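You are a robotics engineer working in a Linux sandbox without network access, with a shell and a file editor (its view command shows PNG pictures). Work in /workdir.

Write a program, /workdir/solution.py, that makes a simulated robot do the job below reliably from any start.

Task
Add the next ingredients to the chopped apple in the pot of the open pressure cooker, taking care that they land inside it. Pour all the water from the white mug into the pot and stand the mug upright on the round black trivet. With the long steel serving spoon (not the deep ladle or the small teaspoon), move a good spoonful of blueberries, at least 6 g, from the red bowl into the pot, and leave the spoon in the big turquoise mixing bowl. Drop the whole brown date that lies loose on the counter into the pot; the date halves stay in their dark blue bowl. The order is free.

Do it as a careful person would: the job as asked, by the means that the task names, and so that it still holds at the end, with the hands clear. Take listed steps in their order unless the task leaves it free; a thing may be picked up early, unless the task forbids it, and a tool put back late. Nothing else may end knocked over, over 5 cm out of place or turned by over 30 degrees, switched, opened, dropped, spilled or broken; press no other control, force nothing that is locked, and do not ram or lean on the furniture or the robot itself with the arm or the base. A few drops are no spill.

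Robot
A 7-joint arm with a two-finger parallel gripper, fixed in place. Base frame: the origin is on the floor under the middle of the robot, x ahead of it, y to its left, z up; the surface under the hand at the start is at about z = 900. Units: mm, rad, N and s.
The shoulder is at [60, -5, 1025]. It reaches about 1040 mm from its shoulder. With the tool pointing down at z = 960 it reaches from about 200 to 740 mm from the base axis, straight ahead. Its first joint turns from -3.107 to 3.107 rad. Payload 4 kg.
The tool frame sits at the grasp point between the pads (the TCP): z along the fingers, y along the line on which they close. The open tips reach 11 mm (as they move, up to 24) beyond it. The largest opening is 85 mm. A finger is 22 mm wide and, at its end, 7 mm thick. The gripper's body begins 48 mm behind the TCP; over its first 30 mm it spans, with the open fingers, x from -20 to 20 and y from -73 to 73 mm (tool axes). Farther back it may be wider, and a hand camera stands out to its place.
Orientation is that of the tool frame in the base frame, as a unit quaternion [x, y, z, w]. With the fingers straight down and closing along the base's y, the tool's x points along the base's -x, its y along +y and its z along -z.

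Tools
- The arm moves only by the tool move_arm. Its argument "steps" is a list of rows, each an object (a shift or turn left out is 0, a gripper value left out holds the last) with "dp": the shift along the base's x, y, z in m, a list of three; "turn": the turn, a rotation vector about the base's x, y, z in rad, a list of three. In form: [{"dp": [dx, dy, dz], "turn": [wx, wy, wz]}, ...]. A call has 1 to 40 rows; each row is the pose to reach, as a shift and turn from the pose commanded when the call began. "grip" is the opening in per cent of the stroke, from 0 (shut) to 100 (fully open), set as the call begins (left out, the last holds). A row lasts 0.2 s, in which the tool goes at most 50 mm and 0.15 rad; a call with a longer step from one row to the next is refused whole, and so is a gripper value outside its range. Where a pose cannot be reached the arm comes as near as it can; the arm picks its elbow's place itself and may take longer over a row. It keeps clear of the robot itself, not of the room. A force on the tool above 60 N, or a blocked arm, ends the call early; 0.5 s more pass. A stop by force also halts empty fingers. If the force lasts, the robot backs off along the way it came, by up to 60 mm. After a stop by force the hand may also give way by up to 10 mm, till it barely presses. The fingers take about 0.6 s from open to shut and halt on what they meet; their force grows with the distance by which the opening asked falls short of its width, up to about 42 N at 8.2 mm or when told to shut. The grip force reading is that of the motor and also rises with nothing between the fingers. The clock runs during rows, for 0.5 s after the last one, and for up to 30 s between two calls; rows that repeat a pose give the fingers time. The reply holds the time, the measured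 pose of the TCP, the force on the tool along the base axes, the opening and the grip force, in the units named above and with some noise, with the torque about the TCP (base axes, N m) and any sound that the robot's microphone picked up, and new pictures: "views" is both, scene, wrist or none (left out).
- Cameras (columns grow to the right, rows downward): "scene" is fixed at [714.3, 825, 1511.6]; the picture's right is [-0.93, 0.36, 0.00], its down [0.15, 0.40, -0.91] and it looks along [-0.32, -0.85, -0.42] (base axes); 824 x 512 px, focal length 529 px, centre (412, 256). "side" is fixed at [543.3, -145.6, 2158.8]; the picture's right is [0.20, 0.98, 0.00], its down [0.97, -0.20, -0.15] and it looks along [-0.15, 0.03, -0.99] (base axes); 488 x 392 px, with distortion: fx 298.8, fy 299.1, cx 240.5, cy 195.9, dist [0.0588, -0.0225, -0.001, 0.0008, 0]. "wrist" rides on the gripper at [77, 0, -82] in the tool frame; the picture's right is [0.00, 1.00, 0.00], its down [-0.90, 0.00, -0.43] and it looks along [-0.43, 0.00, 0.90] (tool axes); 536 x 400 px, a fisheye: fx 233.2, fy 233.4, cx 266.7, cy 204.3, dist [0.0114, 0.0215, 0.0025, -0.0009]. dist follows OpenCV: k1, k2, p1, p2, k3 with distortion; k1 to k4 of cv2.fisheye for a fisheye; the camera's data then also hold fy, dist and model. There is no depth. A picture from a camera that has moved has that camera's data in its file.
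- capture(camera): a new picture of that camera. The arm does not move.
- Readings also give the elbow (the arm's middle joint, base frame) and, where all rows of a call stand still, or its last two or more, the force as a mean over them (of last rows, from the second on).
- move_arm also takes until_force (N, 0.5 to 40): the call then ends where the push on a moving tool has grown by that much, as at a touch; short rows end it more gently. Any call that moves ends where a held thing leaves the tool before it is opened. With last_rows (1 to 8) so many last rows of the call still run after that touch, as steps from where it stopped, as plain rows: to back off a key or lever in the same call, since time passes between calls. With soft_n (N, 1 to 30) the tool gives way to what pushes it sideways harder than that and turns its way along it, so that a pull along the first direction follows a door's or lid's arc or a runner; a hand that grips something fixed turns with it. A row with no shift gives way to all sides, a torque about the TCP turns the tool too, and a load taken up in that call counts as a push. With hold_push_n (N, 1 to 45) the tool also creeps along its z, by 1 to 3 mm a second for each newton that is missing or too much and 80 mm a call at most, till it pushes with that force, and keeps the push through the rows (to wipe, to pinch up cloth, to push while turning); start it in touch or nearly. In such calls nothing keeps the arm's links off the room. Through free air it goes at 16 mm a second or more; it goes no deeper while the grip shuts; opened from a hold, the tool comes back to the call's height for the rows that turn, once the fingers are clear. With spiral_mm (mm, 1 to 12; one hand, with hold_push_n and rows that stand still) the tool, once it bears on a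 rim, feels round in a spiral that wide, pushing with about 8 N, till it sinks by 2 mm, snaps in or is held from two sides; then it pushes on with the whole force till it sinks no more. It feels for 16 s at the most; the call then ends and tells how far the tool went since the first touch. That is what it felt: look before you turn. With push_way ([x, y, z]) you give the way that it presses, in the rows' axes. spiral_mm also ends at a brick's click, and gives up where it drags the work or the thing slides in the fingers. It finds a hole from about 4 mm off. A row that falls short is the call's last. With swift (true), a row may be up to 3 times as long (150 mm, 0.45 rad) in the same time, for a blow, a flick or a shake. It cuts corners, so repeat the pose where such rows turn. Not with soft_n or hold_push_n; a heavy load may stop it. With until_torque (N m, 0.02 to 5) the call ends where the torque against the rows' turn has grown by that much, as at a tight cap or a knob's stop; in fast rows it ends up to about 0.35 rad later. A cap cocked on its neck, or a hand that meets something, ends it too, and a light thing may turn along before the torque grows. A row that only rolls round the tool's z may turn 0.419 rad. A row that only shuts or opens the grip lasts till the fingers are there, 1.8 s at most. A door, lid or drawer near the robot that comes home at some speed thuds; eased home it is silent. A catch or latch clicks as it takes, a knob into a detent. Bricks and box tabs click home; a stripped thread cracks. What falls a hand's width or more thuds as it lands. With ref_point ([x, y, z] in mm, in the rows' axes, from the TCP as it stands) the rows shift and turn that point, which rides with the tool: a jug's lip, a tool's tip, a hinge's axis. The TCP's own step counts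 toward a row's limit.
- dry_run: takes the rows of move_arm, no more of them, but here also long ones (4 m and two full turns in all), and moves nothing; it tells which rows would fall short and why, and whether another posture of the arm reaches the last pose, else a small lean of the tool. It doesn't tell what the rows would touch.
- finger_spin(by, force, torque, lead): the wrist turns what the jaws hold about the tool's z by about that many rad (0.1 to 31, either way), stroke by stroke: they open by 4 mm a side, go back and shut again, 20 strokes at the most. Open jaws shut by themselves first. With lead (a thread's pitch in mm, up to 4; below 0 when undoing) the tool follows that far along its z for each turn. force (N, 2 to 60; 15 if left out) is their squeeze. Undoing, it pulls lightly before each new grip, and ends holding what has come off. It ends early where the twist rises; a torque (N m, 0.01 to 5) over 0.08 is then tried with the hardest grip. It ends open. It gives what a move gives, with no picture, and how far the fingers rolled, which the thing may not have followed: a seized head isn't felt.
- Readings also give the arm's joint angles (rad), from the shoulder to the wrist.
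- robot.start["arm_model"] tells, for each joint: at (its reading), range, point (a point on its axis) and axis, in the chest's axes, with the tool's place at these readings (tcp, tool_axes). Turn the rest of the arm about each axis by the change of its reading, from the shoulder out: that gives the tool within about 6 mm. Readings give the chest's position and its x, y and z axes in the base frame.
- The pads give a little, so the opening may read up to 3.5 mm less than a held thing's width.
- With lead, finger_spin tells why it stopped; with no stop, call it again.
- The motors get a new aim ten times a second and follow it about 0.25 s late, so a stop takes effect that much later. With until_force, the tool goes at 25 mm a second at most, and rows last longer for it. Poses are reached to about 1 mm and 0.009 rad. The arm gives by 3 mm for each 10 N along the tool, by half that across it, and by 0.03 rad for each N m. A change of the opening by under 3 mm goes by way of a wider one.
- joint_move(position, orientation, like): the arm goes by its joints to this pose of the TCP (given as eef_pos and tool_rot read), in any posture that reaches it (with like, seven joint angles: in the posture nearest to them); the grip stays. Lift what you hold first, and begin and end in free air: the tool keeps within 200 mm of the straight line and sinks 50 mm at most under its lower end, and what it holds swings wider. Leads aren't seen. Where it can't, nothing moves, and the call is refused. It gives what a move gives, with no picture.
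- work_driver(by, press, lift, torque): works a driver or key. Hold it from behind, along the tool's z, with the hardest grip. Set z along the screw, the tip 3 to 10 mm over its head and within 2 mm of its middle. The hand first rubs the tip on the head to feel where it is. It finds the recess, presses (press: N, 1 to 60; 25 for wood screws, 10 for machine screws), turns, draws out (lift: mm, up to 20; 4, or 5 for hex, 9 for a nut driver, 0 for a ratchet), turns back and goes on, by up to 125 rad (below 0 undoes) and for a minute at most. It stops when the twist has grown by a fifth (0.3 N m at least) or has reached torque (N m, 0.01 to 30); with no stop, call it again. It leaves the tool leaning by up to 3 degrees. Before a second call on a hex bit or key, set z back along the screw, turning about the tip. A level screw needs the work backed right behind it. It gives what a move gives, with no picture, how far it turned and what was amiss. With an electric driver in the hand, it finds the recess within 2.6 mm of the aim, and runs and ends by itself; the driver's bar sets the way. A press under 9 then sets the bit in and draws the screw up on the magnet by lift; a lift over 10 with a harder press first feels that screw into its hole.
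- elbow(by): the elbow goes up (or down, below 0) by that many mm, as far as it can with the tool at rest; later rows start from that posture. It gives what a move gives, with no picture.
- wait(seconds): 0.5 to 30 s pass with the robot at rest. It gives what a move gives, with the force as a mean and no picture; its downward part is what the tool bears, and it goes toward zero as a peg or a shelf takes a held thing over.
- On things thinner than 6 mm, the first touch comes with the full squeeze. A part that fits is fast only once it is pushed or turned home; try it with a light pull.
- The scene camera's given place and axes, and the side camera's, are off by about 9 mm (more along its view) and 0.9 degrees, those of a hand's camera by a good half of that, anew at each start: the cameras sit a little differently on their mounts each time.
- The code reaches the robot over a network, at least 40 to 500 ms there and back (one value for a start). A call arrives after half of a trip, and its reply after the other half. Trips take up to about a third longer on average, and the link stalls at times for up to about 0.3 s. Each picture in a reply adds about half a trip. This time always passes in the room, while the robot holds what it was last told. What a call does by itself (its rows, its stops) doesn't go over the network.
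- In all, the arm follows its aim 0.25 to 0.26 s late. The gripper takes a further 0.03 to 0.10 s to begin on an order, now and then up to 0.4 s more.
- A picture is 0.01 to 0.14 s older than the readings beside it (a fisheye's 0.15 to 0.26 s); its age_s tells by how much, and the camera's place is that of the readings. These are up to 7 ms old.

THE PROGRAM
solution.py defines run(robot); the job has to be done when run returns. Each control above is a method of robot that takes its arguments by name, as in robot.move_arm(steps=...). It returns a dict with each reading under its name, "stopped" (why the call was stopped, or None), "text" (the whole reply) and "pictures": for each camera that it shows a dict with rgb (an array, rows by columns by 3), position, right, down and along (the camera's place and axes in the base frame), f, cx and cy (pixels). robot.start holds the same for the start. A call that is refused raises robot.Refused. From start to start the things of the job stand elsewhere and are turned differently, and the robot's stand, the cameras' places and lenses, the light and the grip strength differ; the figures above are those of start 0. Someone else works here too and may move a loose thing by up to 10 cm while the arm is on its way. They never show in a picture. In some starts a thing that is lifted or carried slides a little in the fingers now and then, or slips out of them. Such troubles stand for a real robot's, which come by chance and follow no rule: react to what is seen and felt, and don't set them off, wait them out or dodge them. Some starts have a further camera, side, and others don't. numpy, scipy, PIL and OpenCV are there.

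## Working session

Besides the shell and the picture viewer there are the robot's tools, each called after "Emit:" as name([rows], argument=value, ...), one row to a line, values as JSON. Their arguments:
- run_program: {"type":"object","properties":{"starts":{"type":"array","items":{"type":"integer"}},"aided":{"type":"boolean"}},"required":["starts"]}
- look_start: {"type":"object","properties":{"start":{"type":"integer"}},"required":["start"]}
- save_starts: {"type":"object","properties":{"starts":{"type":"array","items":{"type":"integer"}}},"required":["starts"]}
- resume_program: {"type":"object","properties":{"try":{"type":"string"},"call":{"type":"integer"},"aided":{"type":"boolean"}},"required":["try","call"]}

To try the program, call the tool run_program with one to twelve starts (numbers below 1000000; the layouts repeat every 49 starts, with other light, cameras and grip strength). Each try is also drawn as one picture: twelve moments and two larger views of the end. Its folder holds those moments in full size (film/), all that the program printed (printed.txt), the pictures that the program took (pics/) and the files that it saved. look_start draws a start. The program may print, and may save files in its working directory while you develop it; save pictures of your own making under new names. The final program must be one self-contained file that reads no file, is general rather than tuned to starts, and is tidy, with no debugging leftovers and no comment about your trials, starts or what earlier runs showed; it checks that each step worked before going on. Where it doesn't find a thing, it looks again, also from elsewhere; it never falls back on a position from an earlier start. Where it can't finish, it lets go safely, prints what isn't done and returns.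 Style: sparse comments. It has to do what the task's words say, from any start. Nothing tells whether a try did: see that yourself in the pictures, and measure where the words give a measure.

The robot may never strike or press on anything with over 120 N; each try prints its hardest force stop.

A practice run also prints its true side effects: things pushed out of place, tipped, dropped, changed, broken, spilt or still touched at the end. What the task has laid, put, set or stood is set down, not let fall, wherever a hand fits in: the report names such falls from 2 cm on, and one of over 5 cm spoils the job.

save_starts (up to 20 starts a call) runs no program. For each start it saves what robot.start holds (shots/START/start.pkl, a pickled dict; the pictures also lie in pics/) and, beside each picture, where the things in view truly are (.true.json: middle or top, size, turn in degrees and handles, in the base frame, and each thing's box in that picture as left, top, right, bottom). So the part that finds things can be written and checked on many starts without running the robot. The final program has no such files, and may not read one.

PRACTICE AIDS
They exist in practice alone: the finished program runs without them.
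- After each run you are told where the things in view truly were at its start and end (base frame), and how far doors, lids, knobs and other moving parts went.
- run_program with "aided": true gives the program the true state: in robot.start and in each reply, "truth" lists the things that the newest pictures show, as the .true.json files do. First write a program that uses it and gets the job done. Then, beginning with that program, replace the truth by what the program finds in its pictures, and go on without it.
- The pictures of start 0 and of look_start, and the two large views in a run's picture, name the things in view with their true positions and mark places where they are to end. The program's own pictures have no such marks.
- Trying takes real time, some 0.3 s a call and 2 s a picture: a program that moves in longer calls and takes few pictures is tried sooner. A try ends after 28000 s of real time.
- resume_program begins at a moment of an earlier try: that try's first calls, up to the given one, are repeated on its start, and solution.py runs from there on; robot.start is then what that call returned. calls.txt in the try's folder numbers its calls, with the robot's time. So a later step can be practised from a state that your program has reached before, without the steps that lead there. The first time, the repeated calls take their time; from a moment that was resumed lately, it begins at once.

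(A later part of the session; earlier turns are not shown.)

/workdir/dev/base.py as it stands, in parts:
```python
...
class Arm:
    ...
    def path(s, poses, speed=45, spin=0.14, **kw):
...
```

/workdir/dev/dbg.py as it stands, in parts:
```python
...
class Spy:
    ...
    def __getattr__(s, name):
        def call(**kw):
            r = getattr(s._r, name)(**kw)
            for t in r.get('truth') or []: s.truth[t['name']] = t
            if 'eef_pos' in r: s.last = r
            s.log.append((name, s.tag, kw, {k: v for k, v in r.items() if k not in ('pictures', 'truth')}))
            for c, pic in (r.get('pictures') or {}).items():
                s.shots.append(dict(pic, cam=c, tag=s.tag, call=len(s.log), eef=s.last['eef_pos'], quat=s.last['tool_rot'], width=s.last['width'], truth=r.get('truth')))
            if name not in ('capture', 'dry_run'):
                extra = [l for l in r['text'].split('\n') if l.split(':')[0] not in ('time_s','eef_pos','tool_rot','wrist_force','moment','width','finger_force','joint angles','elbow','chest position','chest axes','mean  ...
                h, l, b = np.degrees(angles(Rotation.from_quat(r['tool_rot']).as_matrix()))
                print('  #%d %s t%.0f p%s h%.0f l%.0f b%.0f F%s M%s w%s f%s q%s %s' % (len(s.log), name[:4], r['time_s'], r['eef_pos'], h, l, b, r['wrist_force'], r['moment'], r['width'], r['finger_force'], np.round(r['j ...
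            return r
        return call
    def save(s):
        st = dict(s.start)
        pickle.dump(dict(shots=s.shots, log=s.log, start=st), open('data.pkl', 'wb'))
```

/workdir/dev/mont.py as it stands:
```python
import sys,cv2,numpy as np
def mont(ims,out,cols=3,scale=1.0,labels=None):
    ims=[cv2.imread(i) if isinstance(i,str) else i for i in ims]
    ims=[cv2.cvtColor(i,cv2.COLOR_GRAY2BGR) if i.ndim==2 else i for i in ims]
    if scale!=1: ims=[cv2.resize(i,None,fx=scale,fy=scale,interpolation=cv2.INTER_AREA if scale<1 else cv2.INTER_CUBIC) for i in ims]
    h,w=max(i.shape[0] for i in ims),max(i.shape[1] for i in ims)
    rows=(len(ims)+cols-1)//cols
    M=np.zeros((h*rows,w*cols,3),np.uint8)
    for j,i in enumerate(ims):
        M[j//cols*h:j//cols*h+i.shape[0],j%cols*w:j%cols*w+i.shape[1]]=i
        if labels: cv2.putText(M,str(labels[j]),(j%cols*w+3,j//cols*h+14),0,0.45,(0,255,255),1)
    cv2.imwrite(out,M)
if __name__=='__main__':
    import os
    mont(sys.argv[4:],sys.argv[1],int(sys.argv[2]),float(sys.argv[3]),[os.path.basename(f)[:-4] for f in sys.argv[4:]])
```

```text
truly, at the end (base frame, mm): mug middle [368.0, -452.0, 947.0], turned 6.0 degrees; inner pot middle [782.0, -150.0, 1056.0], turned -57.0 degrees; trivet middle [390.0, -30.0, 909.0], turned -90.0 degrees; serving spoon middle [234.0, -336.0, 911.0], turned -100.0 degrees; blueberry bowl middle [480.0, 190.0, 928.0], turned -90.0 degrees; mixing bowl middle [280.0, 140.0, 943.0], turned -90.0 degrees; date middle [348.0, -209.0, 910.0], turned -10.0 degrees; pressure key middle [659.0, -186.0, 1053.0], slid to -0.0 (shut 0.0, open 2.0); apple piece middle [735.0, -176.0, 1057.0], turned 129.0 degrees; apple piece middle [715.0, -126.0, 1047.0], turned -58.0 degrees; apple piece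 middle [751.0, -144.0, 1055.0], turned -113.0 degrees; apple piece middle [752.0, -95.0, 1050.0], turned -147.0 degrees; apple piece middle [717.0, -178.0, 1040.0], turned 76.0 degrees; steam key middle [659.0, -186.0, 1032.0], slid to -0.0 (shut 0.0, open 2.0); apple piece middle [741.0, -105.0, 1031.0], turned -137.0 degrees; simmer key middle [701.0, -249.0, 1053.0], slid to -0.0 (shut 0.0, open 2.0)
truly, parts that move: pressure key slides from 0 (shut) to 2 (open) mm: -0 at the start, -0 to -0 on the way, -0 at the end; steam key slides from 0 (shut) to 2 (open) mm: -0 at the start, -0 to -0 on the way, -0 at the end; stop key slides from 0 (shut) to 2 (open) mm: -0 at the start, -0 to -0 on the way, -0 at the end; simmer key slides from 0 (shut) to 2 (open) mm: -0 at the start, -0 to -0 on the way, -0 at the end; warm key slides from 0 (shut) to 2 (open) mm: -0 at the start, -0 to -0 on the way, -0 at the end; minutes dial turns from 0 (shut) to 270 (open) degrees: 0 at the start, 0 to 0 on the way, 0 at the end; start key slides from 0 (shut) to 2 (open) mm: -0 at the start, -0 to -0 on the way, -0 at the end; dial turns from 0 (shut) to 355 (open) degrees: 0 at the start, 0 to 0 on the way, 0 at the end
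4] h-30 l25 b-0 F[0.0, 0.0, -0.2] M[0.01, -0.01, -0.02] w85.1 f0.1 q[0.2, -0.1, 0.6, 1.4, 0.1, 1.4, -0.1] 
[-1.05 -0.08  0.    1.37  0.    1.41  0.  ]
  #10 move t19 p[260.7, -347.0, 1248.5] h-60 l25 b0 F[0.3, -0.8, 0.2] M[-0.02, -0.01, -0.04] w85.1 f0.1 q[-0.0, -0.2, 0.8, 1.4, 0.2, 1.4, -0.2] 
[-1.57 -0.08  0.    1.37  0.    1.41  0.  ]
  #12 move t21 p[60.1, -400.9, 1251.8] h-90 l25 b-0 F[-0.1, -0.3, -0.6] M[-0.03, 0.02, -0.01] w85.1 f0.0 q[-0.2, -0.2, 1.0, 1.4, 0.3, 1.5, -0.3] 
[-1.14  0.3   0.    1.21 -0.26  1.62  1.47]
  #14 move t25 p[319.0, -369.2, 1149.4] h20 l15 b-0 F[-0.4, 0.0, -0.7] M[-0.02, -0.01, 0.0] w85.1 f0.0 q[1.2, -0.7, 1.6, 1.2, 0.5, 1.7, 0.9] 
[-0.51  0.22  0.    1.31  0.26  1.59 -1.49]
  #16 move t30 p[381.5, -269.2, 1150.3] h-115 l15 b0 F[0.0, -0.3, 0.2] M[-0.02, -0.02, -0.01] w85.1 f0.0 q[1.9, -0.3, 2.2, 1.3, 0.5, 1.7, -1.7] 
[-0.61  0.16  0.    1.35 -0.    1.63  0.  ]
  #18 move t34 p[371.0, -217.6, 1150.2] h-35 l0 b-0 F[1.1, -0.3, 1.1] M[0.0, 0.01, 0.02] w85.1 f0.1 q[1.5, -0.3, 1.8, 1.4, 0.3, 1.7, -0.3] 
[-0.7  -0.35  0.    2.15  0.    0.47  0.  ]
  #20 move t37 p[365.3, -257.5, 1150.4] h-40 l50 b-0 F[0.0, -0.4, 1.2] M[0.02, -0.01, -0.02] w85.1 f0.2 q[0.3, -0.5, 0.5, 2.2, 0.9, 0.7, -0.8] 
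  #22 move t40 p[323.4, -414.2, 1082.5] h-58 l17 b-0 F[-0.3, 0.3, 0.6] M[-0.01, 0.04, 0.01] w85.1 f0.1 q[1.2, -0.5, 1.8, 1.6, 0.6, 1.2, -0.5] 
  #24 move t42 p[307.7, -391.3, 1034.5] h-57 l45 b0 F[1.4, -0.1, 0.4] M[-0.02, -0.01, 0.02] w85.1 f0.0 q[0.4, -0.1, 1.3, 2.3, 0.9, 0.2, -0.9] 
  #26 move t46 p[240.1, -300.6, 1062.6] h-100 l12 b0 F[0.3, 0.6, -0.3] M[0.03, 0.01, 0.0] w85.1 f0.0 q[0.2, -0.1, 1.1, 1.9, 0.2, 1.2, -0.9] 
  #28 move t49 p[334.5, -198.4, 1054.7] h-36 l5 b0 F[-0.2, 0.3, -0.2] M[0.03, 0.06, 0.0] w85.1 f0.0 q[0.4, -0.0, 1.1, 1.8, 0.0, 1.2, 0.0] 
  #30 move t52 p[365.2, -28.7, 1103.2] h-5 l10 b-0 F[0.2, -0.1, 0.4] M[-0.02, -0.01, 0.0] w85.1 f0.0 q[0.7, -0.2, 0.6, 1.8, 0.2, 1.3, -0.2] 
  #32 move t55 p[255.5, 125.5, 1149.1] h33 l10 b-0 F[-0.2, 0.9, 0.1] M[0.03, 0.0, -0.02] w85.1 f0.1 q[1.0, -0.3, 0.2, 1.8, 0.1, 1.5, -0.2] 
  #34 move t57 p[437.8, 172.1, 1094.6] h24 l17 b0 F[-0.3, 0.1, -1.1] M[0.0, -0.01, 0.0] w85.1 f0.0 q[0.8, 0.0, 0.4, 1.7, -0.0, 1.1, 0.0] 
  #36 move t59 p[438.6, 170.6, 1248.8] h24 l17 b0 F[0.1, -0.9, 0.1] M[-0.02, -0.03, 0.01] w85.1 f0.2 q[0.8, 0.1, 0.4, 1.2, -0.0, 1.6, 0.0] 
  #37 move t62 p[653.0, -124.2, 1271.3] h-11 l55 b0 F[-1.0, -0.5, 0.7] M[0.03, -0.03, 0.01] w85.1 f0.0 q[0.5, 0.1, 0.8, 1.5, -0.2, 0.6, 0.2]

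start 9: the program ran to its end; ended at 66 s after 39 calls; force stops 0; side effects: none; picture: runs/004_start9/film.png
truly, at the start (base frame, mm): mug middle [309.0, -478.0, 947.0], turned -137.0 degrees; inner pot middle [782.0, -100.0, 1056.0], turned -57.0 degrees; trivet middle [390.0, 20.0, 909.0], turned -90.0 degrees; serving spoon middle [296.0, -234.0, 911.0], turned 74.0 degrees; blueberry bowl middle [480.0, 240.0, 928.0], turned -90.0 degrees; mixing bowl middle [280.0, 190.0, 943.0], turned -90.0 degrees; date middle [243.0, -43.0, 910.0], turned -8.0 degrees; spatula middle [567.0, 15.0, 927.0], turned 64.0 degrees; pressure key middle [659.0, -136.0, 1053.0], slid to -0.0 (shut 0.0, open 2.0); steam key middle [659.0, -136.0, 1032.0], slid to -0.0 (shut 0.0, open 2.0); stop key middle [659.0, -136.0, 1004.0], slid to -0.0 (shut 0.0, open 2.0); apple piece middle [715.0, -76.0, 1047.0], turned -58.0 degrees; minutes dial middle [669.0, -175.0, 976.0], turned to 0.0 degrees (shut 0.0, open 270.0); apple piece middle [717.0, -128.0, 1040.0], turned 76.0 degrees; apple piece middle [722.0, -94.0, 1025.0], turned -108.0 degrees; apple piece middle [735.0, -126.0, 1057.0], turned 129.0 degrees
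truly, at the end (base frame, mm): mug middle [309.0, -478.0, 947.0], turned -137.0 degrees; inner pot middle [782.0, -100.0, 1056.0], turned -57.0 degrees; trivet middle [390.0, 20.0, 909.0], turned -90.0 degrees; serving spoon middle [296.0, -234.0, 911.0], turned 74.0 degrees; blueberry bowl middle [480.0, 240.0, 928.0], turned -90.0 degrees; mixing bowl middle [280.0, 190.0, 943.0], turned -90.0 degrees; date middle [243.0, -43.0, 910.0], turned -8.0 degrees; apple piece middle [735.0, -126.0, 1057.0], turned 129.0 degrees; apple piece middle [715.0, -76.0, 1047.0], turned -58.0 degrees; apple piece middle [751.0, -94.0, 1055.0], turned -113.0 degrees; apple piece middle [752.0, -45.0, 1050.0], turned -147.0 degrees; apple piece middle [717.0, -128.0, 1040.0], turned 76.0 degrees; apple piece middle [722.0, -94.0, 1025.0], turned -108.0 degrees; apple piece middle [741.0, -55.0, 1031.0], turned -137.0 degrees; apple piece middle [781.0, -64.0, 1049.0], turned 69.0 degrees; apple piece middle [746.0, -149.0, 1041.0], turned 93.0 degrees
truly, parts that move: pressure key slides from 0 (shut) to 2 (open) mm: -0 at the start, -0 to -0 on the way, -0 at the end; steam key slides from 0 (shut) to 2 (open) mm: -0 at the start, -0 to -0 on the way, -0 at the end; stop key slides from 0 (shut) to 2 (open) mm: -0 at the start, -0 to -0 on the way, -0 at the end; minutes dial turns from 0 (shut) to 270 (open) degrees: 0 at the start, 0 to 0 on the way, 0 at the end; simmer key slides from 0 (shut) to 2 (open) mm: -0 at the start, -0 to -0 on the way, -0 at the end; warm key slides from 0 (shut) to 2 (open) mm: -0 at the start, -0 to -0 on the way, -0 at the end; start key slides from 0 (shut) to 2 (open) mm: -0 at the start, -0 to -0 on the way, -0 at the end; dial turns from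 0 (shut) to 355 (open) degrees: 0 at the start, 0 to 0 on the way, 0 at the end
[406.4, -198.9, 1253.1] h-30 l25 b0 F[0.7, 0.8, 0.1] M[0.03, 0.0, 0.03] w85.2 f0.1 q[0.3, -0.1, 0.7, 1.4, 0.1, 1.4, -0.1] 
[-1.05 -0.08  0.    1.37  0.    1.41  0.  ]
  #10 move t20 p[257.8, -347.8, 1249.3] h-60 l25 b-0 F[-0.6, 0.3, -0.1] M[0.0, -0.02, 0.01] w85.2 f0.1 q[0.1, -0.2, 0.9, 1.4, 0.3, 1.4, -0.2] 
[-1.57 -0.08  0.    1.37  0.    1.41  0.  ]
  #12 move t22 p[60.0, -398.8, 1248.7] h-90 l25 b-0 F[0.5, -0.4, -0.2] M[-0.02, 0.03, 0.0] w85.2 f0.1 q[-0.1, -0.3, 1.0, 1.4, 0.4, 1.5, -0.4] 
[-1.14  0.3   0.    1.21 -0.26  1.61  1.47]
  #14 move t27 p[321.1, -368.5, 1150.6] h20 l15 b0 F[0.0, -0.3, 0.2] M[0.01, -0.03, -0.04] w85.2 f0.1 q[1.2, -0.7, 1.5, 1.2, 0.6, 1.7, 0.8] 
[-0.51  0.22  0.    1.31  0.26  1.59 -1.49]
  #16 move t32 p[381.6, -271.2, 1150.1] h-115 l15 b-0 F[0.5, -0.3, 0.0] M[-0.01, 0.0, -0.01] w85.2 f0.0 q[1.9, -0.3, 2.1, 1.3, 0.5, 1.7, -1.7] 
[-0.61  0.16  0.    1.35  0.    1.63  0.  ]
  #18 move t35 p[371.7, -217.5, 1149.1] h-35 l0 b-0 F[0.6, 0.0, 0.3] M[0.01, 0.04, -0.01] w85.2 f0.1 q[1.5, -0.4, 1.7, 1.4, 0.4, 1.7, -0.4] 
[-0.7  -0.35  0.    2.15  0.    0.47  0.  ]
  #20 move t38 p[365.3, -257.8, 1150.6] h-40 l50 b0 F[0.5, 0.3, -0.4] M[0.01, -0.02, 0.03] w85.2 f0.1 q[0.4, -0.5, 0.6, 2.2, 0.9, 0.8, -0.9] 
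  #22 move t41 p[300.2, -421.8, 1084.0] h-61 l17 b-0 F[0.0, -0.4, -0.2] M[0.02, -0.01, 0.02] w85.2 f0.0 q[1.1, -0.5, 1.7, 1.6, 0.7, 1.3, -0.5] 
  #24 move t44 p[285.4, -400.5, 1034.5] h-60 l45 b0 F[0.0, 0.4, 0.6] M[0.01, -0.02, -0.02] w85.2 f0.0 q[0.3, -0.2, 1.3, 2.3, 1.0, 0.2, -1.0] 
  #26 move t49 p[285.3, -266.8, 1061.7] h74 l12 b0 F[0.6, 0.9, -0.3] M[0.0, -0.02, 0.04] w85.2 f0.0 q[1.2, -0.9, 1.3, 1.6, 0.6, 1.7, 1.3] 
  #28 move t54 p[224.8, -39.2, 1056.0] h-13 l5 b-0 F[-0.4, 0.4, 0.2] M[-0.03, 0.01, 0.0] w85.2 f0.1 q[0.4, -0.5, 0.3, 2.1, 0.2, 1.4, -0.3] 
  #30 move t56 p[366.2, 17.7, 1102.3] h4 l10 b0 F[0.0, 0.2, -0.6] M[0.05, 0.0, 0.01] w85.2 f0.1 q[0.5, -0.2, 0.4, 1.8, 0.1, 1.3, -0.1] 
  #32 move t59 p[259.4, 172.5, 1150.3] h41 l10 b0 F[0.0, -0.8, 0.5] M[0.04, 0.01, -0.01] w85.2 f0.0 q[0.8, -0.3, 0.0, 1.8, 0.0, 1.5, -0.0] 
  #34 move t61 p[439.1, 216.0, 1090.2] h30 l17 b0 F[-0.1, 0.3, 0.2] M[0.01, 0.02, 0.0] w85.2 f0.1 q[0.6, 0.1, 0.1, 1.7, -0.0, 1.1, 0.0] 
  #36 move t63 p[437.9, 216.7, 1251.8] h30 l17 b0 F[-0.4, -1.6, -0.3] M[0.03, 0.0, 0.03] w85.2 f0.0 q[0.6, 0.1, 0.1, 1.1, -0.0, 1.6, 0.0] 
  #37 move t66 p[652.8, -83.1, 1270.9] h-8 l55 b-0 F[-0.4, 0.5, -0.5] M[0.02, -0.03, -0.01] w85.2 f0.0 q[0.2, 0.1, 0.4, 1.5, -0.1, 0.6, 0.1]

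start 14: the program ran to its end; ended at 69 s after 39 calls; force stops 0; side effects: none; picture: runs/004_start14/film.png
truly, at the start (base frame, mm): mug middle [291.0, -234.0, 947.0], turned -172.0 degrees; inner pot middle [782.0, -200.0, 1056.0], turned -57.0 degrees; trivet middle [390.0, -80.0, 909.0], turned -90.0 degrees; serving spoon middle [280.0, -491.0, 911.0], turned 58.0 degrees; blueberry bowl middle [480.0, 140.0, 928.0], turned -90.0 degrees; mixing bowl middle [280.0, 90.0, 943.0], turned -90.0 degrees; date middle [426.0, -320.0, 910.0], turned -94.0 degrees; spatula middle [567.0, -85.0, 927.0], turned 64.0 degrees; date bowl middle [643.0, 42.0, 919.0], turned -90.0 degrees; date half middle [653.0, 57.0, 912.0], turned 26.0 degrees; date half middle [653.0, 23.0, 912.0], turned 0.0 degrees; apple piece middle [715.0, -176.0, 1047.0], turned -58.0 degrees; apple piece middle [752.0, -145.0, 1050.0], turned -147.0 degrees; apple piece middle [741.0, -155.0, 1031.0], turned -137.0 degrees; apple piece middle [777.0, -131.0, 1048.0], turned -123.0 degrees; pressure key middle [659.0, -236.0, 1053.0], slid to -0.0 (shut 0.0, open 2.0)
truly, at the end (base frame, mm): mug middle [291.0, -234.0, 947.0], turned -172.0 degrees; inner pot middle [782.0, -200.0, 1056.0], turned -57.0 degrees; trivet middle [390.0, -80.0, 909.0], turned -90.0 degrees; serving spoon middle [280.0, -491.0, 911.0], turned 58.0 degrees; blueberry bowl middle [480.0, 140.0, 928.0], turned -90.0 degrees; mixing bowl middle [280.0, 90.0, 943.0], turned -90.0 degrees; date middle [426.0, -320.0, 910.0], turned -94.0 degrees; apple piece middle [715.0, -176.0, 1047.0], turned -58.0 degrees; apple piece middle [735.0, -226.0, 1057.0], turned 129.0 degrees; apple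 piece middle [751.0, -194.0, 1055.0], turned -113.0 degrees; apple piece middle [752.0, -145.0, 1050.0], turned -147.0 degrees; apple piece middle [717.0, -228.0, 1040.0], turned 76.0 degrees; apple piece middle [741.0, -155.0, 1031.0], turned -137.0 degrees; apple piece middle [781.0, -164.0, 1049.0], turned 69.0 degrees; apple piece middle [777.0, -131.0, 1048.0], turned -123.0 degrees; apple piece middle [777.0, -209.0, 1047.0], turned -56.0 degrees
truly, parts that move: pressure key slides from 0 (shut) to 2 (open) mm: -0 at the start, -0 to -0 on the way, -0 at the end; steam key slides from 0 (shut) to 2 (open) mm: -0 at the start, -0 to -0 on the way, -0 at the end; stop key slides from 0 (shut) to 2 (open) mm: -0 at the start, -0 to -0 on the way, -0 at the end; minutes dial turns from 0 (shut) to 270 (open) degrees: 0 at the start, 0 to 0 on the way, 0 at the end; simmer key slides from 0 (shut) to 2 (open) mm: -0 at the start, -0 to -0 on the way, -0 at the end; warm key slides from 0 (shut) to 2 (open) mm: -0 at the start, -0 to -0 on the way, -0 at the end; dial turns from 0 (shut) to 355 (open) degrees: 0 at the start, 0 to 0 on the way, 0 at the end; start key slides from 0 (shut) to 2 (open) mm: -0 at the start, -0 to -0 on the way, -0 at the end
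 0.    1.41  0.  ]
  #10 move t20 p[258.1, -346.4, 1250.9] h-60 l25 b-0 F[0.2, 0.1, -0.5] M[0.02, -0.01, 0.03] w85.0 f0.0 q[0.1, -0.2, 0.9, 1.4, 0.3, 1.4, -0.2] 
[-1.57 -0.08  0.    1.37 -0.    1.41  0.  ]
  #12 move t22 p[61.4, -401.2, 1250.1] h-90 l25 b0 F[-0.5, -0.3, 0.2] M[0.0, -0.03, -0.03] w85.0 f0.0 q[-0.1, -0.3, 1.0, 1.4, 0.4, 1.5, -0.4] 
[-1.14  0.3   0.    1.21 -0.26  1.62  1.47]
  #14 move t26 p[317.9, -367.0, 1150.3] h20 l15 b-0 F[-0.6, 0.5, 0.6] M[0.02, -0.03, 0.02] w85.0 f0.0 q[1.2, -0.7, 1.5, 1.2, 0.5, 1.7, 0.8] 
[-0.51  0.22  0.    1.31  0.26  1.59 -1.49]
  #16 move t31 p[380.7, -269.1, 1149.0] h-115 l15 b0 F[0.3, -0.6, 0.2] M[0.01, -0.01, -0.01] w85.0 f0.2 q[1.9, -0.3, 2.1, 1.3, 0.5, 1.7, -1.7] 
[-0.61  0.16  0.    1.35 -0.    1.63  0.  ]
  #18 move t35 p[371.2, -218.8, 1150.1] h-35 l-0 b-0 F[0.4, -0.8, 1.0] M[-0.01, 0.0, 0.01] w85.0 f0.0 q[1.5, -0.4, 1.7, 1.4, 0.4, 1.7, -0.4] 
[-0.7  -0.35  0.    2.15  0.    0.47  0.  ]
  #20 move t38 p[366.4, -257.5, 1151.1] h-40 l50 b-0 F[0.6, -0.6, -0.2] M[-0.03, -0.01, 0.0] w85.0 f0.2 q[0.4, -0.5, 0.6, 2.2, 0.9, 0.8, -0.9] 
  #22 move t40 p[274.3, -197.1, 1084.5] h-43 l17 b-0 F[-0.6, -0.7, 0.4] M[-0.03, 0.01, -0.01] w85.0 f0.2 q[0.5, -0.5, 0.7, 2.0, 0.5, 1.3, -0.7] 
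  #24 move t44 p[255.7, -179.2, 1045.0] h-43 l45 b-0 F[0.5, -0.3, 0.0] M[0.0, -0.03, -0.02] w85.0 f0.0 q[-0.1, -0.7, 0.2, 2.5, 0.8, 0.7, -1.0] out of reach, approached as far as the arm can: row 8 (row 8: joint 4 at its end (1 is at the shoulder); short by 3.0 mm and 0.0 rad)
  #26 move t50 p[261.9, -521.0, 1063.4] h58 l12 b0 F[0.0, 0.3, -0.1] M[0.01, 0.03, 0.02] w85.0 f0.1 q[1.6, -0.8, 2.5, 0.7, 0.3, 1.8, 2.1] 
  #28 move t54 p[410.2, -308.5, 1056.1] h-41 l5 b0 F[-0.2, 0.3, 0.0] M[0.01, 0.01, 0.02] w85.0 f0.1 q[2.0, -0.3, 2.6, 1.5, 0.2, 1.3, -0.1] 
  #30 move t57 p[368.0, -73.5, 1101.5] h-14 l10 b0 F[-0.3, 0.1, 0.5] M[-0.01, 0.0, 0.01] w85.0 f0.1 q[2.0, 0.2, 2.5, 1.8, -0.2, 1.3, 0.3] 
  #32 move t61 p[253.3, 78.2, 1148.8] h22 l10 b0 F[-0.7, 0.2, 0.2] M[-0.02, 0.01, 0.03] w85.0 f0.1 q[2.0, 0.7, 2.7, 1.8, -0.4, 1.8, 1.0] 
  #34 move t63 p[434.3, 124.6, 1094.6] h19 l17 b-0 F[0.0, 0.4, -0.1] M[0.01, 0.01, 0.02] w85.0 f0.1 q[1.6, 0.6, 2.0, 1.8, -0.7, 1.4, 0.8] 
  #36 move t65 p[435.3, 124.3, 1249.9] h19 l17 b-0 F[0.4, -0.2, -0.3] M[-0.01, -0.02, -0.04] w85.0 f0.0 q[1.5, 0.4, 2.0, 1.3, -0.6, 1.8, 0.6] 
  #37 move t68 p[656.1, -164.8, 1270.8] h-15 l55 b0 F[-0.3, -0.2, -1.0] M[-0.01, -0.03, 0.04] w85.0 f0.1 q[0.8, 0.5, 1.7, 1.5, -1.0, 1.0, 0.7]

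start 27: the program ran to its end; ended at 70 s after 39 calls; force stops 0; side effects: none; picture: runs/004_start27/film.png
truly, at the start (base frame, mm): mug middle [422.0, -568.0, 947.0], turned 180.0 degrees; inner pot middle [782.0, -150.0, 1056.0], turned -57.0 degrees; trivet middle [390.0, -30.0, 909.0], turned -90.0 degrees; serving spoon middle [300.0, -364.0, 911.0], turned 113.0 degrees; blueberry bowl middle [480.0, 190.0, 928.0], turned -90.0 degrees; mixing bowl middle [280.0, 140.0, 943.0], turned -90.0 degrees; date middle [225.0, -33.0, 910.0], turned -41.0 degrees; pressure key middle [659.0, -186.0, 1053.0], slid to -0.0 (shut 0.0, open 2.0); steam key middle [659.0, -186.0, 1032.0], slid to -0.0 (shut 0.0, open 2.0); stop key middle [659.0, -186.0, 1004.0], slid to -0.0 (shut 0.0, open 2.0); spatula middle [567.0, -35.0, 927.0], turned 64.0 degrees; apple piece middle [715.0, -126.0, 1047.0], turned -58.0 degrees; apple piece middle [717.0, -178.0, 1040.0], turned 76.0 degrees; apple piece middle [722.0, -144.0, 1025.0], turned -108.0 degrees; apple piece middle [735.0, -176.0, 1057.0], turned 129.0 degrees; minutes dial middle [669.0, -225.0, 976.0], turned to 0.0 degrees (shut 0.0, open 270.0)
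truly, at the end (base frame, mm): mug middle [422.0, -568.0, 947.0], turned 180.0 degrees; inner pot middle [782.0, -150.0, 1056.0], turned -57.0 degrees; trivet middle [390.0, -30.0, 909.0], turned -90.0 degrees; serving spoon middle [300.0, -364.0, 911.0], turned 113.0 degrees; blueberry bowl middle [480.0, 190.0, 928.0], turned -90.0 degrees; mixing bowl middle [280.0, 140.0, 943.0], turned -90.0 degrees; date middle [225.0, -33.0, 910.0], turned -41.0 degrees; apple piece middle [735.0, -176.0, 1057.0], turned 129.0 degrees; apple piece middle [715.0, -126.0, 1047.0], turned -58.0 degrees; apple piece middle [751.0, -144.0, 1055.0], turned -113.0 degrees; apple piece middle [752.0, -95.0, 1050.0], turned -147.0 degrees; apple piece middle [717.0, -178.0, 1040.0], turned 76.0 degrees; apple piece middle [741.0, -105.0, 1031.0], turned -137.0 degrees; apple piece middle [781.0, -114.0, 1049.0], turned 69.0 degrees; apple piece middle [722.0, -144.0, 1025.0], turned -108.0 degrees; apple piece middle [777.0, -81.0, 1048.0], turned -123.0 degrees
truly, parts that move: pressure key slides from 0 (shut) to 2 (open) mm: -0 at the start, -0 to -0 on the way, -0 at the end; steam key slides from 0 (shut) to 2 (open) mm: -0 at the start, -0 to -0 on the way, -0 at the end; stop key slides from 0 (shut) to 2 (open) mm: -0 at the start, -0 to -0 on the way, -0 at the end; minutes dial turns from 0 (shut) to 270 (open) degrees: 0 at the start, 0 to 0 on the way, 0 at the end; simmer key slides from 0 (shut) to 2 (open) mm: -0 at the start, -0 to -0 on the way, -0 at the end; warm key slides from 0 (shut) to 2 (open) mm: -0 at the start, -0 to -0 on the way, -0 at the end; dial turns from 0 (shut) to 355 (open) degrees: 0 at the start, 0 to 0 on the way, 0 at the end; start key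 slides from 0 (shut) to 2 (open) mm: -0 at the start, -0 to -0 on the way, -0 at the end
.4] h-30 l25 b0 F[0.0, 0.8, 0.8] M[0.01, -0.01, -0.01] w85.1 f0.0 q[0.3, -0.1, 0.7, 1.4, 0.1, 1.4, -0.1] 
[-1.05 -0.08  0.    1.37  0.    1.41  0.  ]
  #10 move t20 p[260.7, -348.0, 1250.8] h-60 l25 b-0 F[-1.0, 0.1, 0.8] M[0.03, -0.02, -0.02] w85.1 f0.1 q[0.1, -0.2, 0.9, 1.4, 0.3, 1.4, -0.2] 
[-1.57 -0.08  0.    1.37 -0.    1.41  0.  ]
  #12 move t22 p[60.0, -399.6, 1252.4] h-90 l25 b0 F[-0.1, 0.7, -0.2] M[-0.02, 0.0, -0.01] w85.1 f0.0 q[-0.1, -0.3, 1.0, 1.4, 0.4, 1.5, -0.4] 
[-1.14  0.3   0.    1.21 -0.26  1.62  1.47]
  #14 move t27 p[318.5, -367.2, 1148.0] h20 l15 b-0 F[-0.2, -0.2, 0.2] M[-0.04, 0.02, 0.0] w85.1 f0.1 q[1.2, -0.7, 1.5, 1.2, 0.6, 1.7, 0.8] 
[-0.51  0.22  0.    1.31  0.26  1.59 -1.49]
  #16 move t32 p[381.2, -270.6, 1149.6] h-115 l15 b0 F[0.3, -0.4, 0.1] M[0.0, 0.01, -0.01] w85.1 f0.2 q[1.9, -0.3, 2.2, 1.3, 0.5, 1.7, -1.7] 
[-0.61  0.16  0.    1.35 -0.    1.63  0.  ]
  #18 move t36 p[371.8, -219.1, 1150.2] h-35 l-0 b-0 F[-0.2, 0.3, 0.0] M[0.02, -0.01, 0.01] w85.1 f0.1 q[1.5, -0.4, 1.7, 1.4, 0.4, 1.7, -0.4] 
[-0.7  -0.35  0.    2.15  0.    0.47  0.  ]
  #20 move t39 p[366.5, -257.2, 1150.7] h-40 l50 b-0 F[-0.5, -0.9, 0.1] M[-0.01, -0.02, 0.01] w85.1 f0.1 q[0.4, -0.5, 0.6, 2.2, 0.9, 0.8, -0.9] 
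  #22 move t42 p[413.6, -527.2, 1083.2] h-56 l17 b0 F[0.6, -0.2, -1.0] M[0.01, 0.02, 0.0] w85.1 f0.1 q[1.7, -0.8, 2.0, 1.0, 0.8, 1.4, -0.4] 
  #24 move t45 p[399.6, -505.2, 1034.0] h-56 l45 b0 F[0.8, 0.1, -0.9] M[0.0, 0.01, -0.02] w85.1 f0.0 q[1.3, -0.6, 1.9, 1.9, 1.4, 0.6, -1.1] 
  #26 move t51 p[297.9, -399.3, 1062.5] h87 l12 b-0 F[0.0, -0.2, -0.1] M[-0.04, 0.01, -0.03] w85.1 f0.0 q[1.4, -0.9, 1.7, 1.2, 0.7, 1.8, 2.0] 
  #28 move t56 p[207.7, -30.3, 1054.4] h-11 l5 b-0 F[0.3, 0.0, -0.8] M[0.02, 0.02, 0.01] w85.1 f0.0 q[-0.1, -0.5, 0.1, 2.2, 0.0, 1.4, -0.0] 
  #30 move t58 p[364.1, -27.4, 1102.1] h-5 l10 b0 F[-0.2, 0.4, 0.4] M[0.04, -0.04, 0.01] w85.1 f0.1 q[-0.1, -0.1, 0.0, 1.8, 0.0, 1.3, 0.0] 
  #32 move t61 p[257.1, 124.8, 1151.6] h32 l10 b0 F[0.2, 0.1, -0.1] M[0.0, -0.04, -0.01] w85.1 f0.0 q[0.2, -0.3, -0.2, 1.8, -0.1, 1.5, 0.2] 
  #34 move t64 p[437.1, 171.0, 1093.4] h24 l17 b-0 F[-1.2, 0.0, -0.2] M[0.0, 0.0, -0.02] w85.1 f0.1 q[0.2, 0.0, -0.3, 1.7, 0.0, 1.1, -0.0] 
  #36 move t66 p[436.9, 170.1, 1248.5] h24 l17 b-0 F[-0.2, -0.1, -0.2] M[-0.01, 0.0, 0.02] w85.1 f0.1 q[0.2, 0.1, -0.3, 1.2, 0.0, 1.6, -0.0] 
  #37 move t69 p[653.0, -122.9, 1272.3] h-12 l55 b0 F[-0.5, -0.5, -0.6] M[0.0, 0.01, -0.01] w85.1 f0.0 q[-0.2, 0.1, 0.1, 1.5, -0.0, 0.6, 0.0]

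start 31: the program ran to its end; ended at 68 s after 39 calls; force stops 0; side effects: none; picture: runs/004_start31/film.png
truly, at the start (base frame, mm): mug middle [291.0, -444.0, 947.0], turned -86.0 degrees; inner pot middle [782.0, -100.0, 1056.0], turned -57.0 degrees; trivet middle [390.0, 20.0, 909.0], turned -90.0 degrees; serving spoon middle [323.0, -190.0, 911.0], turned 177.0 degrees; blueberry bowl middle [480.0, 240.0, 928.0], turned -90.0 degrees; mixing bowl middle [280.0, 190.0, 943.0], turned -90.0 degrees; date middle [346.0, -261.0, 910.0], turned -151.0 degrees; pressure key middle [659.0, -136.0, 1053.0], slid to -0.0 (shut 0.0, open 2.0); steam key middle [659.0, -136.0, 1032.0], slid to -0.0 (shut 0.0, open 2.0); stop key middle [659.0, -136.0, 1004.0], slid to -0.0 (shut 0.0, open 2.0); apple piece middle [715.0, -76.0, 1047.0], turned -58.0 degrees; spatula middle [567.0, 15.0, 927.0], turned 64.0 degrees; simmer key middle [701.0, -199.0, 1053.0], slid to -0.0 (shut 0.0, open 2.0); minutes dial middle [669.0, -175.0, 976.0], turned to 0.0 degrees (shut 0.0, open 270.0); apple piece middle [735.0, -126.0, 1057.0], turned 129.0 degrees; warm key middle [701.0, -199.0, 1032.0], slid to -0.0 (shut 0.0, open 2.0)
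truly, at the end (base frame, mm): mug middle [291.0, -444.0, 947.0], turned -86.0 degrees; inner pot middle [782.0, -100.0, 1056.0], turned -57.0 degrees; trivet middle [390.0, 20.0, 909.0], turned -90.0 degrees; serving spoon middle [323.0, -190.0, 911.0], turned 177.0 degrees; blueberry bowl middle [480.0, 240.0, 928.0], turned -90.0 degrees; mixing bowl middle [280.0, 190.0, 943.0], turned -90.0 degrees; date middle [346.0, -261.0, 910.0], turned -151.0 degrees; pressure key middle [659.0, -136.0, 1053.0], slid to -0.0 (shut 0.0, open 2.0); apple piece middle [735.0, -126.0, 1057.0], turned 129.0 degrees; apple piece middle [715.0, -76.0, 1047.0], turned -58.0 degrees; apple piece middle [751.0, -94.0, 1055.0], turned -113.0 degrees; apple piece middle [717.0, -128.0, 1040.0], turned 76.0 degrees; steam key middle [659.0, -136.0, 1032.0], slid to -0.0 (shut 0.0, open 2.0); apple piece middle [752.0, -45.0, 1050.0], turned -147.0 degrees; simmer key middle [701.0, -199.0, 1053.0], slid to -0.0 (shut 0.0, open 2.0); apple piece middle [741.0, -55.0, 1031.0], turned -137.0 degrees
truly, parts that move: pressure key slides from 0 (shut) to 2 (open) mm: -0 at the start, -0 to -0 on the way, -0 at the end; steam key slides from 0 (shut) to 2 (open) mm: -0 at the start, -0 to -0 on the way, -0 at the end; stop key slides from 0 (shut) to 2 (open) mm: -0 at the start, -0 to -0 on the way, -0 at the end; simmer key slides from 0 (shut) to 2 (open) mm: -0 at the start, -0 to -0 on the way, -0 at the end; minutes dial turns from 0 (shut) to 270 (open) degrees: 0 at the start, 0 to 0 on the way, 0 at the end; warm key slides from 0 (shut) to 2 (open) mm: -0 at the start, -0 to -0 on the way, -0 at the end; start key slides from 0 (shut) to 2 (open) mm: -0 at the start, -0 to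 -0 on the way, -0 at the end; dial turns from 0 (shut) to 355 (open) degrees: 0 at the start, 0 to 0 on the way, 0 at the end
6.0, -199.9, 1248.5] h-30 l25 b-0 F[-0.1, -0.1, -0.7] M[0.0, 0.01, 0.0] w85.3 f0.1 q[0.3, -0.1, 0.7, 1.4, 0.1, 1.4, -0.1] 
[-1.05 -0.08  0.    1.37  0.    1.41  0.  ]
  #10 move t20 p[261.4, -347.1, 1249.2] h-60 l25 b0 F[0.2, 0.2, 0.3] M[-0.02, 0.03, 0.02] w85.3 f0.0 q[0.1, -0.2, 0.9, 1.4, 0.2, 1.4, -0.2] 
[-1.57 -0.08  0.    1.37  0.    1.41  0.  ]
  #12 move t22 p[58.1, -400.5, 1250.1] h-90 l25 b-0 F[0.6, -0.3, -1.0] M[0.02, 0.02, 0.0] w85.3 f0.1 q[-0.1, -0.3, 1.0, 1.4, 0.4, 1.5, -0.4] 
[-1.14  0.3   0.    1.21 -0.26  1.62  1.47]
  #14 move t26 p[318.7, -368.6, 1151.6] h20 l15 b0 F[-0.1, 0.5, 0.6] M[-0.02, -0.03, 0.01] w85.3 f0.1 q[1.2, -0.7, 1.5, 1.2, 0.6, 1.7, 0.8] 
[-0.51  0.22  0.    1.3   0.26  1.6  -1.49]
  #16 move t31 p[382.0, -268.9, 1151.0] h-115 l15 b0 F[0.5, 0.1, -0.2] M[0.02, 0.0, -0.04] w85.3 f0.1 q[1.9, -0.3, 2.2, 1.3, 0.5, 1.7, -1.7] 
[-0.61  0.16  0.    1.35 -0.    1.63  0.  ]
  #18 move t35 p[371.7, -218.2, 1148.8] h-35 l-0 b-0 F[0.2, 0.7, 0.6] M[-0.01, 0.0, -0.01] w85.3 f0.0 q[1.5, -0.4, 1.7, 1.4, 0.4, 1.7, -0.4] 
[-0.7  -0.35  0.    2.15 -0.    0.47  0.  ]
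  #20 move t38 p[366.9, -257.6, 1150.1] h-40 l50 b0 F[-0.3, 0.7, -0.5] M[0.01, -0.02, -0.04] w85.3 f0.0 q[0.4, -0.5, 0.6, 2.2, 0.9, 0.8, -0.9] 
  #22 move t40 p[266.6, -381.6, 1085.1] h-62 l17 b-0 F[0.1, 0.8, 0.4] M[0.0, -0.04, 0.01] w85.3 f0.1 q[0.9, -0.4, 1.5, 1.7, 0.6, 1.2, -0.5] 
  #24 move t43 p[252.7, -359.9, 1032.3] h-62 l45 b0 F[0.5, 0.2, -1.1] M[0.0, -0.02, 0.01] w85.3 f0.1 q[0.0, -0.3, 0.9, 2.4, 1.2, 0.4, -1.2] 
  #26 move t49 p[357.2, -190.0, 1061.5] h-179 l12 b0 F[-0.5, -0.3, -0.6] M[-0.03, -0.01, 0.0] w85.3 f0.0 q[0.0, 0.3, 0.7, 1.6, -0.0, 1.5, -2.5] 
  #28 move t54 p[333.7, -249.5, 1056.3] h-42 l5 b0 F[0.4, 0.2, 0.8] M[0.0, 0.02, 0.0] w85.3 f0.1 q[-0.2, 0.1, 0.6, 1.7, -0.1, 1.2, 0.1] 
  #30 move t57 p[364.7, 18.8, 1101.9] h3 l10 b-0 F[0.0, -0.9, 0.7] M[0.02, -0.01, -0.03] w85.3 f0.1 q[0.2, -0.2, 0.1, 1.8, 0.0, 1.3, -0.0] 
  #32 move t60 p[260.5, 172.1, 1151.4] h41 l10 b0 F[0.8, 0.5, 0.0] M[0.0, 0.0, 0.0] w85.3 f0.0 q[0.5, -0.2, -0.1, 1.7, -0.1, 1.5, 0.1] 
  #34 move t62 p[438.9, 216.9, 1093.1] h30 l17 b-0 F[0.7, 0.4, 0.0] M[-0.03, -0.02, 0.02] w85.3 f0.0 q[0.4, 0.1, -0.1, 1.7, 0.0, 1.1, -0.0] 
  #36 move t64 p[436.5, 217.6, 1248.6] h30 l17 b-0 F[-0.3, 0.3, 0.2] M[-0.01, 0.0, -0.04] w85.3 f0.0 q[0.4, 0.1, -0.1, 1.1, 0.0, 1.6, -0.0] 
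  #37 move t67 p[652.5, -85.2, 1273.0] h-8 l55 b0 F[1.3, -0.3, 0.1] M[0.02, -0.01, 0.02] w85.3 f0.0 q[0.0, 0.1, 0.2, 1.5, -0.1, 0.6, 0.1]

start 37: the program ran to its end; ended at 65 s after 39 calls; force stops 0; side effects: none; picture: runs/004_start37/film.png
truly, at the start (base frame, mm): mug middle [386.0, -452.0, 947.0], turned 11.0 degrees; inner pot middle [782.0, -200.0, 1056.0], turned -57.0 degrees; trivet middle [343.0, -123.0, 909.0], turned -90.0 degrees; serving spoon middle [241.0, -432.0, 911.0], turned 99.0 degrees; blueberry bowl middle [480.0, 140.0, 928.0], turned -90.0 degrees; mixing bowl middle [280.0, 90.0, 943.0], turned -90.0 degrees; date middle [370.0, -285.0, 910.0], turned -105.0 degrees; spatula middle [567.0, -85.0, 927.0], turned 64.0 degrees; date bowl middle [643.0, 42.0, 919.0], turned -90.0 degrees; date half middle [653.0, 57.0, 912.0], turned 26.0 degrees; date half middle [653.0, 23.0, 912.0], turned 0.0 degrees; apple piece middle [715.0, -176.0, 1047.0], turned -58.0 degrees; apple piece middle [741.0, -155.0, 1031.0], turned -137.0 degrees; apple piece middle [752.0, -145.0, 1050.0], turned -147.0 degrees; apple piece middle [722.0, -194.0, 1025.0], turned -108.0 degrees; apple piece middle [717.0, -228.0, 1040.0], turned 76.0 degrees
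truly, at the end (base frame, mm): mug middle [386.0, -452.0, 947.0], turned 11.0 degrees; inner pot middle [782.0, -200.0, 1056.0], turned -57.0 degrees; trivet middle [343.0, -123.0, 909.0], turned -90.0 degrees; serving spoon middle [241.0, -432.0, 911.0], turned 99.0 degrees; blueberry bowl middle [480.0, 140.0, 928.0], turned -90.0 degrees; mixing bowl middle [280.0, 90.0, 943.0], turned -90.0 degrees; date middle [370.0, -285.0, 910.0], turned -105.0 degrees; apple piece middle [715.0, -176.0, 1047.0], turned -58.0 degrees; apple piece middle [735.0, -226.0, 1057.0], turned 129.0 degrees; apple piece middle [751.0, -194.0, 1055.0], turned -113.0 degrees; apple piece middle [752.0, -145.0, 1050.0], turned -147.0 degrees; apple piece middle [717.0, -228.0, 1040.0], turned 76.0 degrees; apple piece middle [741.0, -155.0, 1031.0], turned -137.0 degrees; apple piece middle [781.0, -164.0, 1049.0], turned 69.0 degrees; apple piece middle [722.0, -194.0, 1025.0], turned -108.0 degrees; apple piece middle [777.0, -131.0, 1048.0], turned -123.0 degrees
truly, parts that move: pressure key slides from 0 (shut) to 2 (open) mm: -0 at the start, -0 to -0 on the way, -0 at the end; steam key slides from 0 (shut) to 2 (open) mm: -0 at the start, -0 to -0 on the way, -0 at the end; stop key slides from 0 (shut) to 2 (open) mm: -0 at the start, -0 to -0 on the way, -0 at the end; minutes dial turns from 0 (shut) to 270 (open) degrees: 0 at the start, 0 to 0 on the way, 0 at the end; simmer key slides from 0 (shut) to 2 (open) mm: -0 at the start, -0 to -0 on the way, -0 at the end; warm key slides from 0 (shut) to 2 (open) mm: -0 at the start, -0 to -0 on the way, -0 at the end; dial turns from 0 (shut) to 355 (open) degrees: 0 at the start, 0 to 0 on the way, 0 at the end; start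 key slides from 0 (shut) to 2 (open) mm: -0 at the start, -0 to -0 on the way, -0 at the end
50.8] h-30 l25 b-0 F[0.4, -0.8, -0.4] M[-0.03, -0.01, 0.01] w85.1 f0.0 q[0.3, -0.1, 0.7, 1.4, 0.1, 1.4, -0.1] 
[-1.05 -0.08  0.    1.37  0.    1.41  0.  ]
  #10 move t18 p[259.6, -346.9, 1249.2] h-60 l25 b0 F[0.2, 0.7, -0.1] M[-0.01, 0.04, -0.02] w85.1 f0.1 q[0.1, -0.2, 0.9, 1.4, 0.3, 1.4, -0.2] 
[-1.57 -0.08  0.    1.37 -0.    1.41  0.  ]
  #12 move t21 p[60.0, -399.4, 1249.2] h-90 l25 b-0 F[0.1, -0.2, -0.2] M[-0.01, -0.02, -0.01] w85.1 f0.0 q[-0.1, -0.3, 1.0, 1.4, 0.4, 1.5, -0.4] 
[-1.14  0.3   0.    1.21 -0.26  1.62  1.47]
  #14 move t25 p[320.4, -369.4, 1151.4] h20 l15 b-0 F[-0.8, 0.5, 0.3] M[-0.01, 0.01, 0.01] w85.1 f0.1 q[1.2, -0.7, 1.5, 1.2, 0.6, 1.7, 0.8] 
[-0.51  0.22  0.    1.31  0.26  1.59 -1.49]
  #16 move t30 p[380.6, -269.6, 1150.9] h-115 l15 b0 F[-0.2, -0.4, -0.5] M[0.03, 0.0, -0.01] w85.1 f0.1 q[1.9, -0.3, 2.1, 1.3, 0.5, 1.7, -1.7] 
[-0.61  0.16  0.    1.35  0.    1.63  0.  ]
  #18 move t33 p[371.1, -217.4, 1150.0] h-35 l0 b-0 F[-0.2, -0.4, 0.3] M[0.02, 0.02, -0.04] w85.1 f0.0 q[1.5, -0.4, 1.7, 1.4, 0.4, 1.7, -0.4] 
[-0.7  -0.35  0.    2.15  0.    0.47 -0.  ]
  #20 move t36 p[367.2, -257.6, 1150.1] h-40 l50 b-0 F[0.0, 0.2, -0.7] M[-0.02, -0.01, 0.01] w85.1 f0.0 q[0.4, -0.5, 0.6, 2.2, 0.9, 0.8, -0.9] 
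  #22 move t38 p[339.1, -414.6, 1083.5] h-56 l17 b0 F[0.4, 0.4, 0.2] M[-0.02, 0.02, 0.01] w85.1 f0.1 q[1.3, -0.5, 1.7, 1.5, 0.7, 1.3, -0.5] 
  #24 move t41 p[327.2, -393.6, 1032.2] h-56 l45 b0 F[0.5, 0.4, -0.6] M[0.03, 0.01, 0.0] w85.1 f0.0 q[0.6, -0.2, 1.5, 2.2, 1.1, 0.2, -1.1] 
  #26 move t47 p[231.1, -465.9, 1062.7] h76 l12 b0 F[-0.1, 1.3, 0.3] M[0.01, -0.01, 0.03] w85.1 f0.0 q[1.3, -0.9, 1.8, 1.0, 0.7, 1.9, 2.1] 
  #28 move t52 p[358.4, -273.1, 1057.6] h-43 l5 b-0 F[0.5, -0.3, 1.0] M[-0.01, 0.01, 0.01] w85.1 f0.2 q[1.6, -0.2, 2.2, 1.7, 0.2, 1.3, -0.2] 
  #30 move t55 p[318.5, -113.8, 1101.0] h-23 l10 b0 F[-0.2, -0.7, 0.1] M[0.01, -0.02, 0.01] w85.1 f0.1 q[1.6, 0.4, 2.5, 1.9, -0.3, 1.4, 0.5] 
  #32 move t57 p[255.3, 80.2, 1149.9] h22 l10 b-0 F[-0.6, -0.4, -0.4] M[-0.01, 0.0, -0.01] w85.1 f0.1 q[2.0, 0.7, 2.7, 1.8, -0.4, 1.8, 1.0] 
  #34 move t60 p[434.5, 124.3, 1093.6] h18 l17 b0 F[-1.2, 1.1, 0.9] M[0.0, 0.03, -0.03] w85.1 f0.0 q[1.6, 0.6, 2.0, 1.8, -0.7, 1.4, 0.8] 
  #36 move t62 p[434.5, 125.7, 1250.2] h18 l17 b0 F[-0.2, -0.1, -1.2] M[0.01, -0.02, 0.03] w85.1 f0.0 q[1.5, 0.4, 2.0, 1.3, -0.6, 1.8, 0.6] 
  #37 move t65 p[655.4, -167.1, 1271.2] h-16 l55 b0 F[-1.0, 0.2, 0.3] M[0.0, -0.04, 0.0] w85.1 f0.1 q[0.8, 0.4, 1.7, 1.5, -1.0, 0.9, 0.7]
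```

```bash
cd /workdir
python3 - <<'E'
import re
s=open('dev/dbg.py').read()
s=s.replace("print('  #%d","s.say('  #%d").replace("    def save(s):","    def say(s, *a):\n        with open('log.txt', 'a') as f: print(*a, file=f)\n    def save(s):")
open('dev/dbg.py','w').write(s)
E
cat > dev/g.py <<'E'
import sys,pickle; sys.path.insert(0,'/workdir'); sys.path.insert(0,'/workdir/dev')
from solution import *
from mont import mont
out=[]
for s,ax in ((2,0),(11,0),(6,1)):
    d=pickle.load(open(f'shots/{s}/start.pkl','rb')); c=d['pictures']['scene']
    R=Rotation.from_quat(d['tool_rot']).as_matrix(); p=np.array(d['eef_pos'])
    a,z=np.meshgrid(np.arange(-130,130,.5),np.arange(-260,40,.5))
    P=p+a[...,None]*R[:,ax]+z[...,None]*R[:,2]-c['position']
    w=P@c['along']; u=P@c['right']/w*c['f']+c['cx']; v=P@c['down']/w*c['f']+c['cy']
    im=cv2.remap(c['rgb'][...,::-1],u.astype('f4'),v.astype('f4'),cv2.INTER_CUBIC)
    im=(255*(im/255.)**0.6).astype('u1')
    for x in range(-100,101,50): im[::3,(x+130)*2]=(0,255,255)
    for x in range(-250,1,50): im[(x+260)*2,::3]=(0,255,255)
    out.append(im)
mont(out,'v/a.png',3,0.8)
E
python3 dev/g.py
```

```text
(no output)
```

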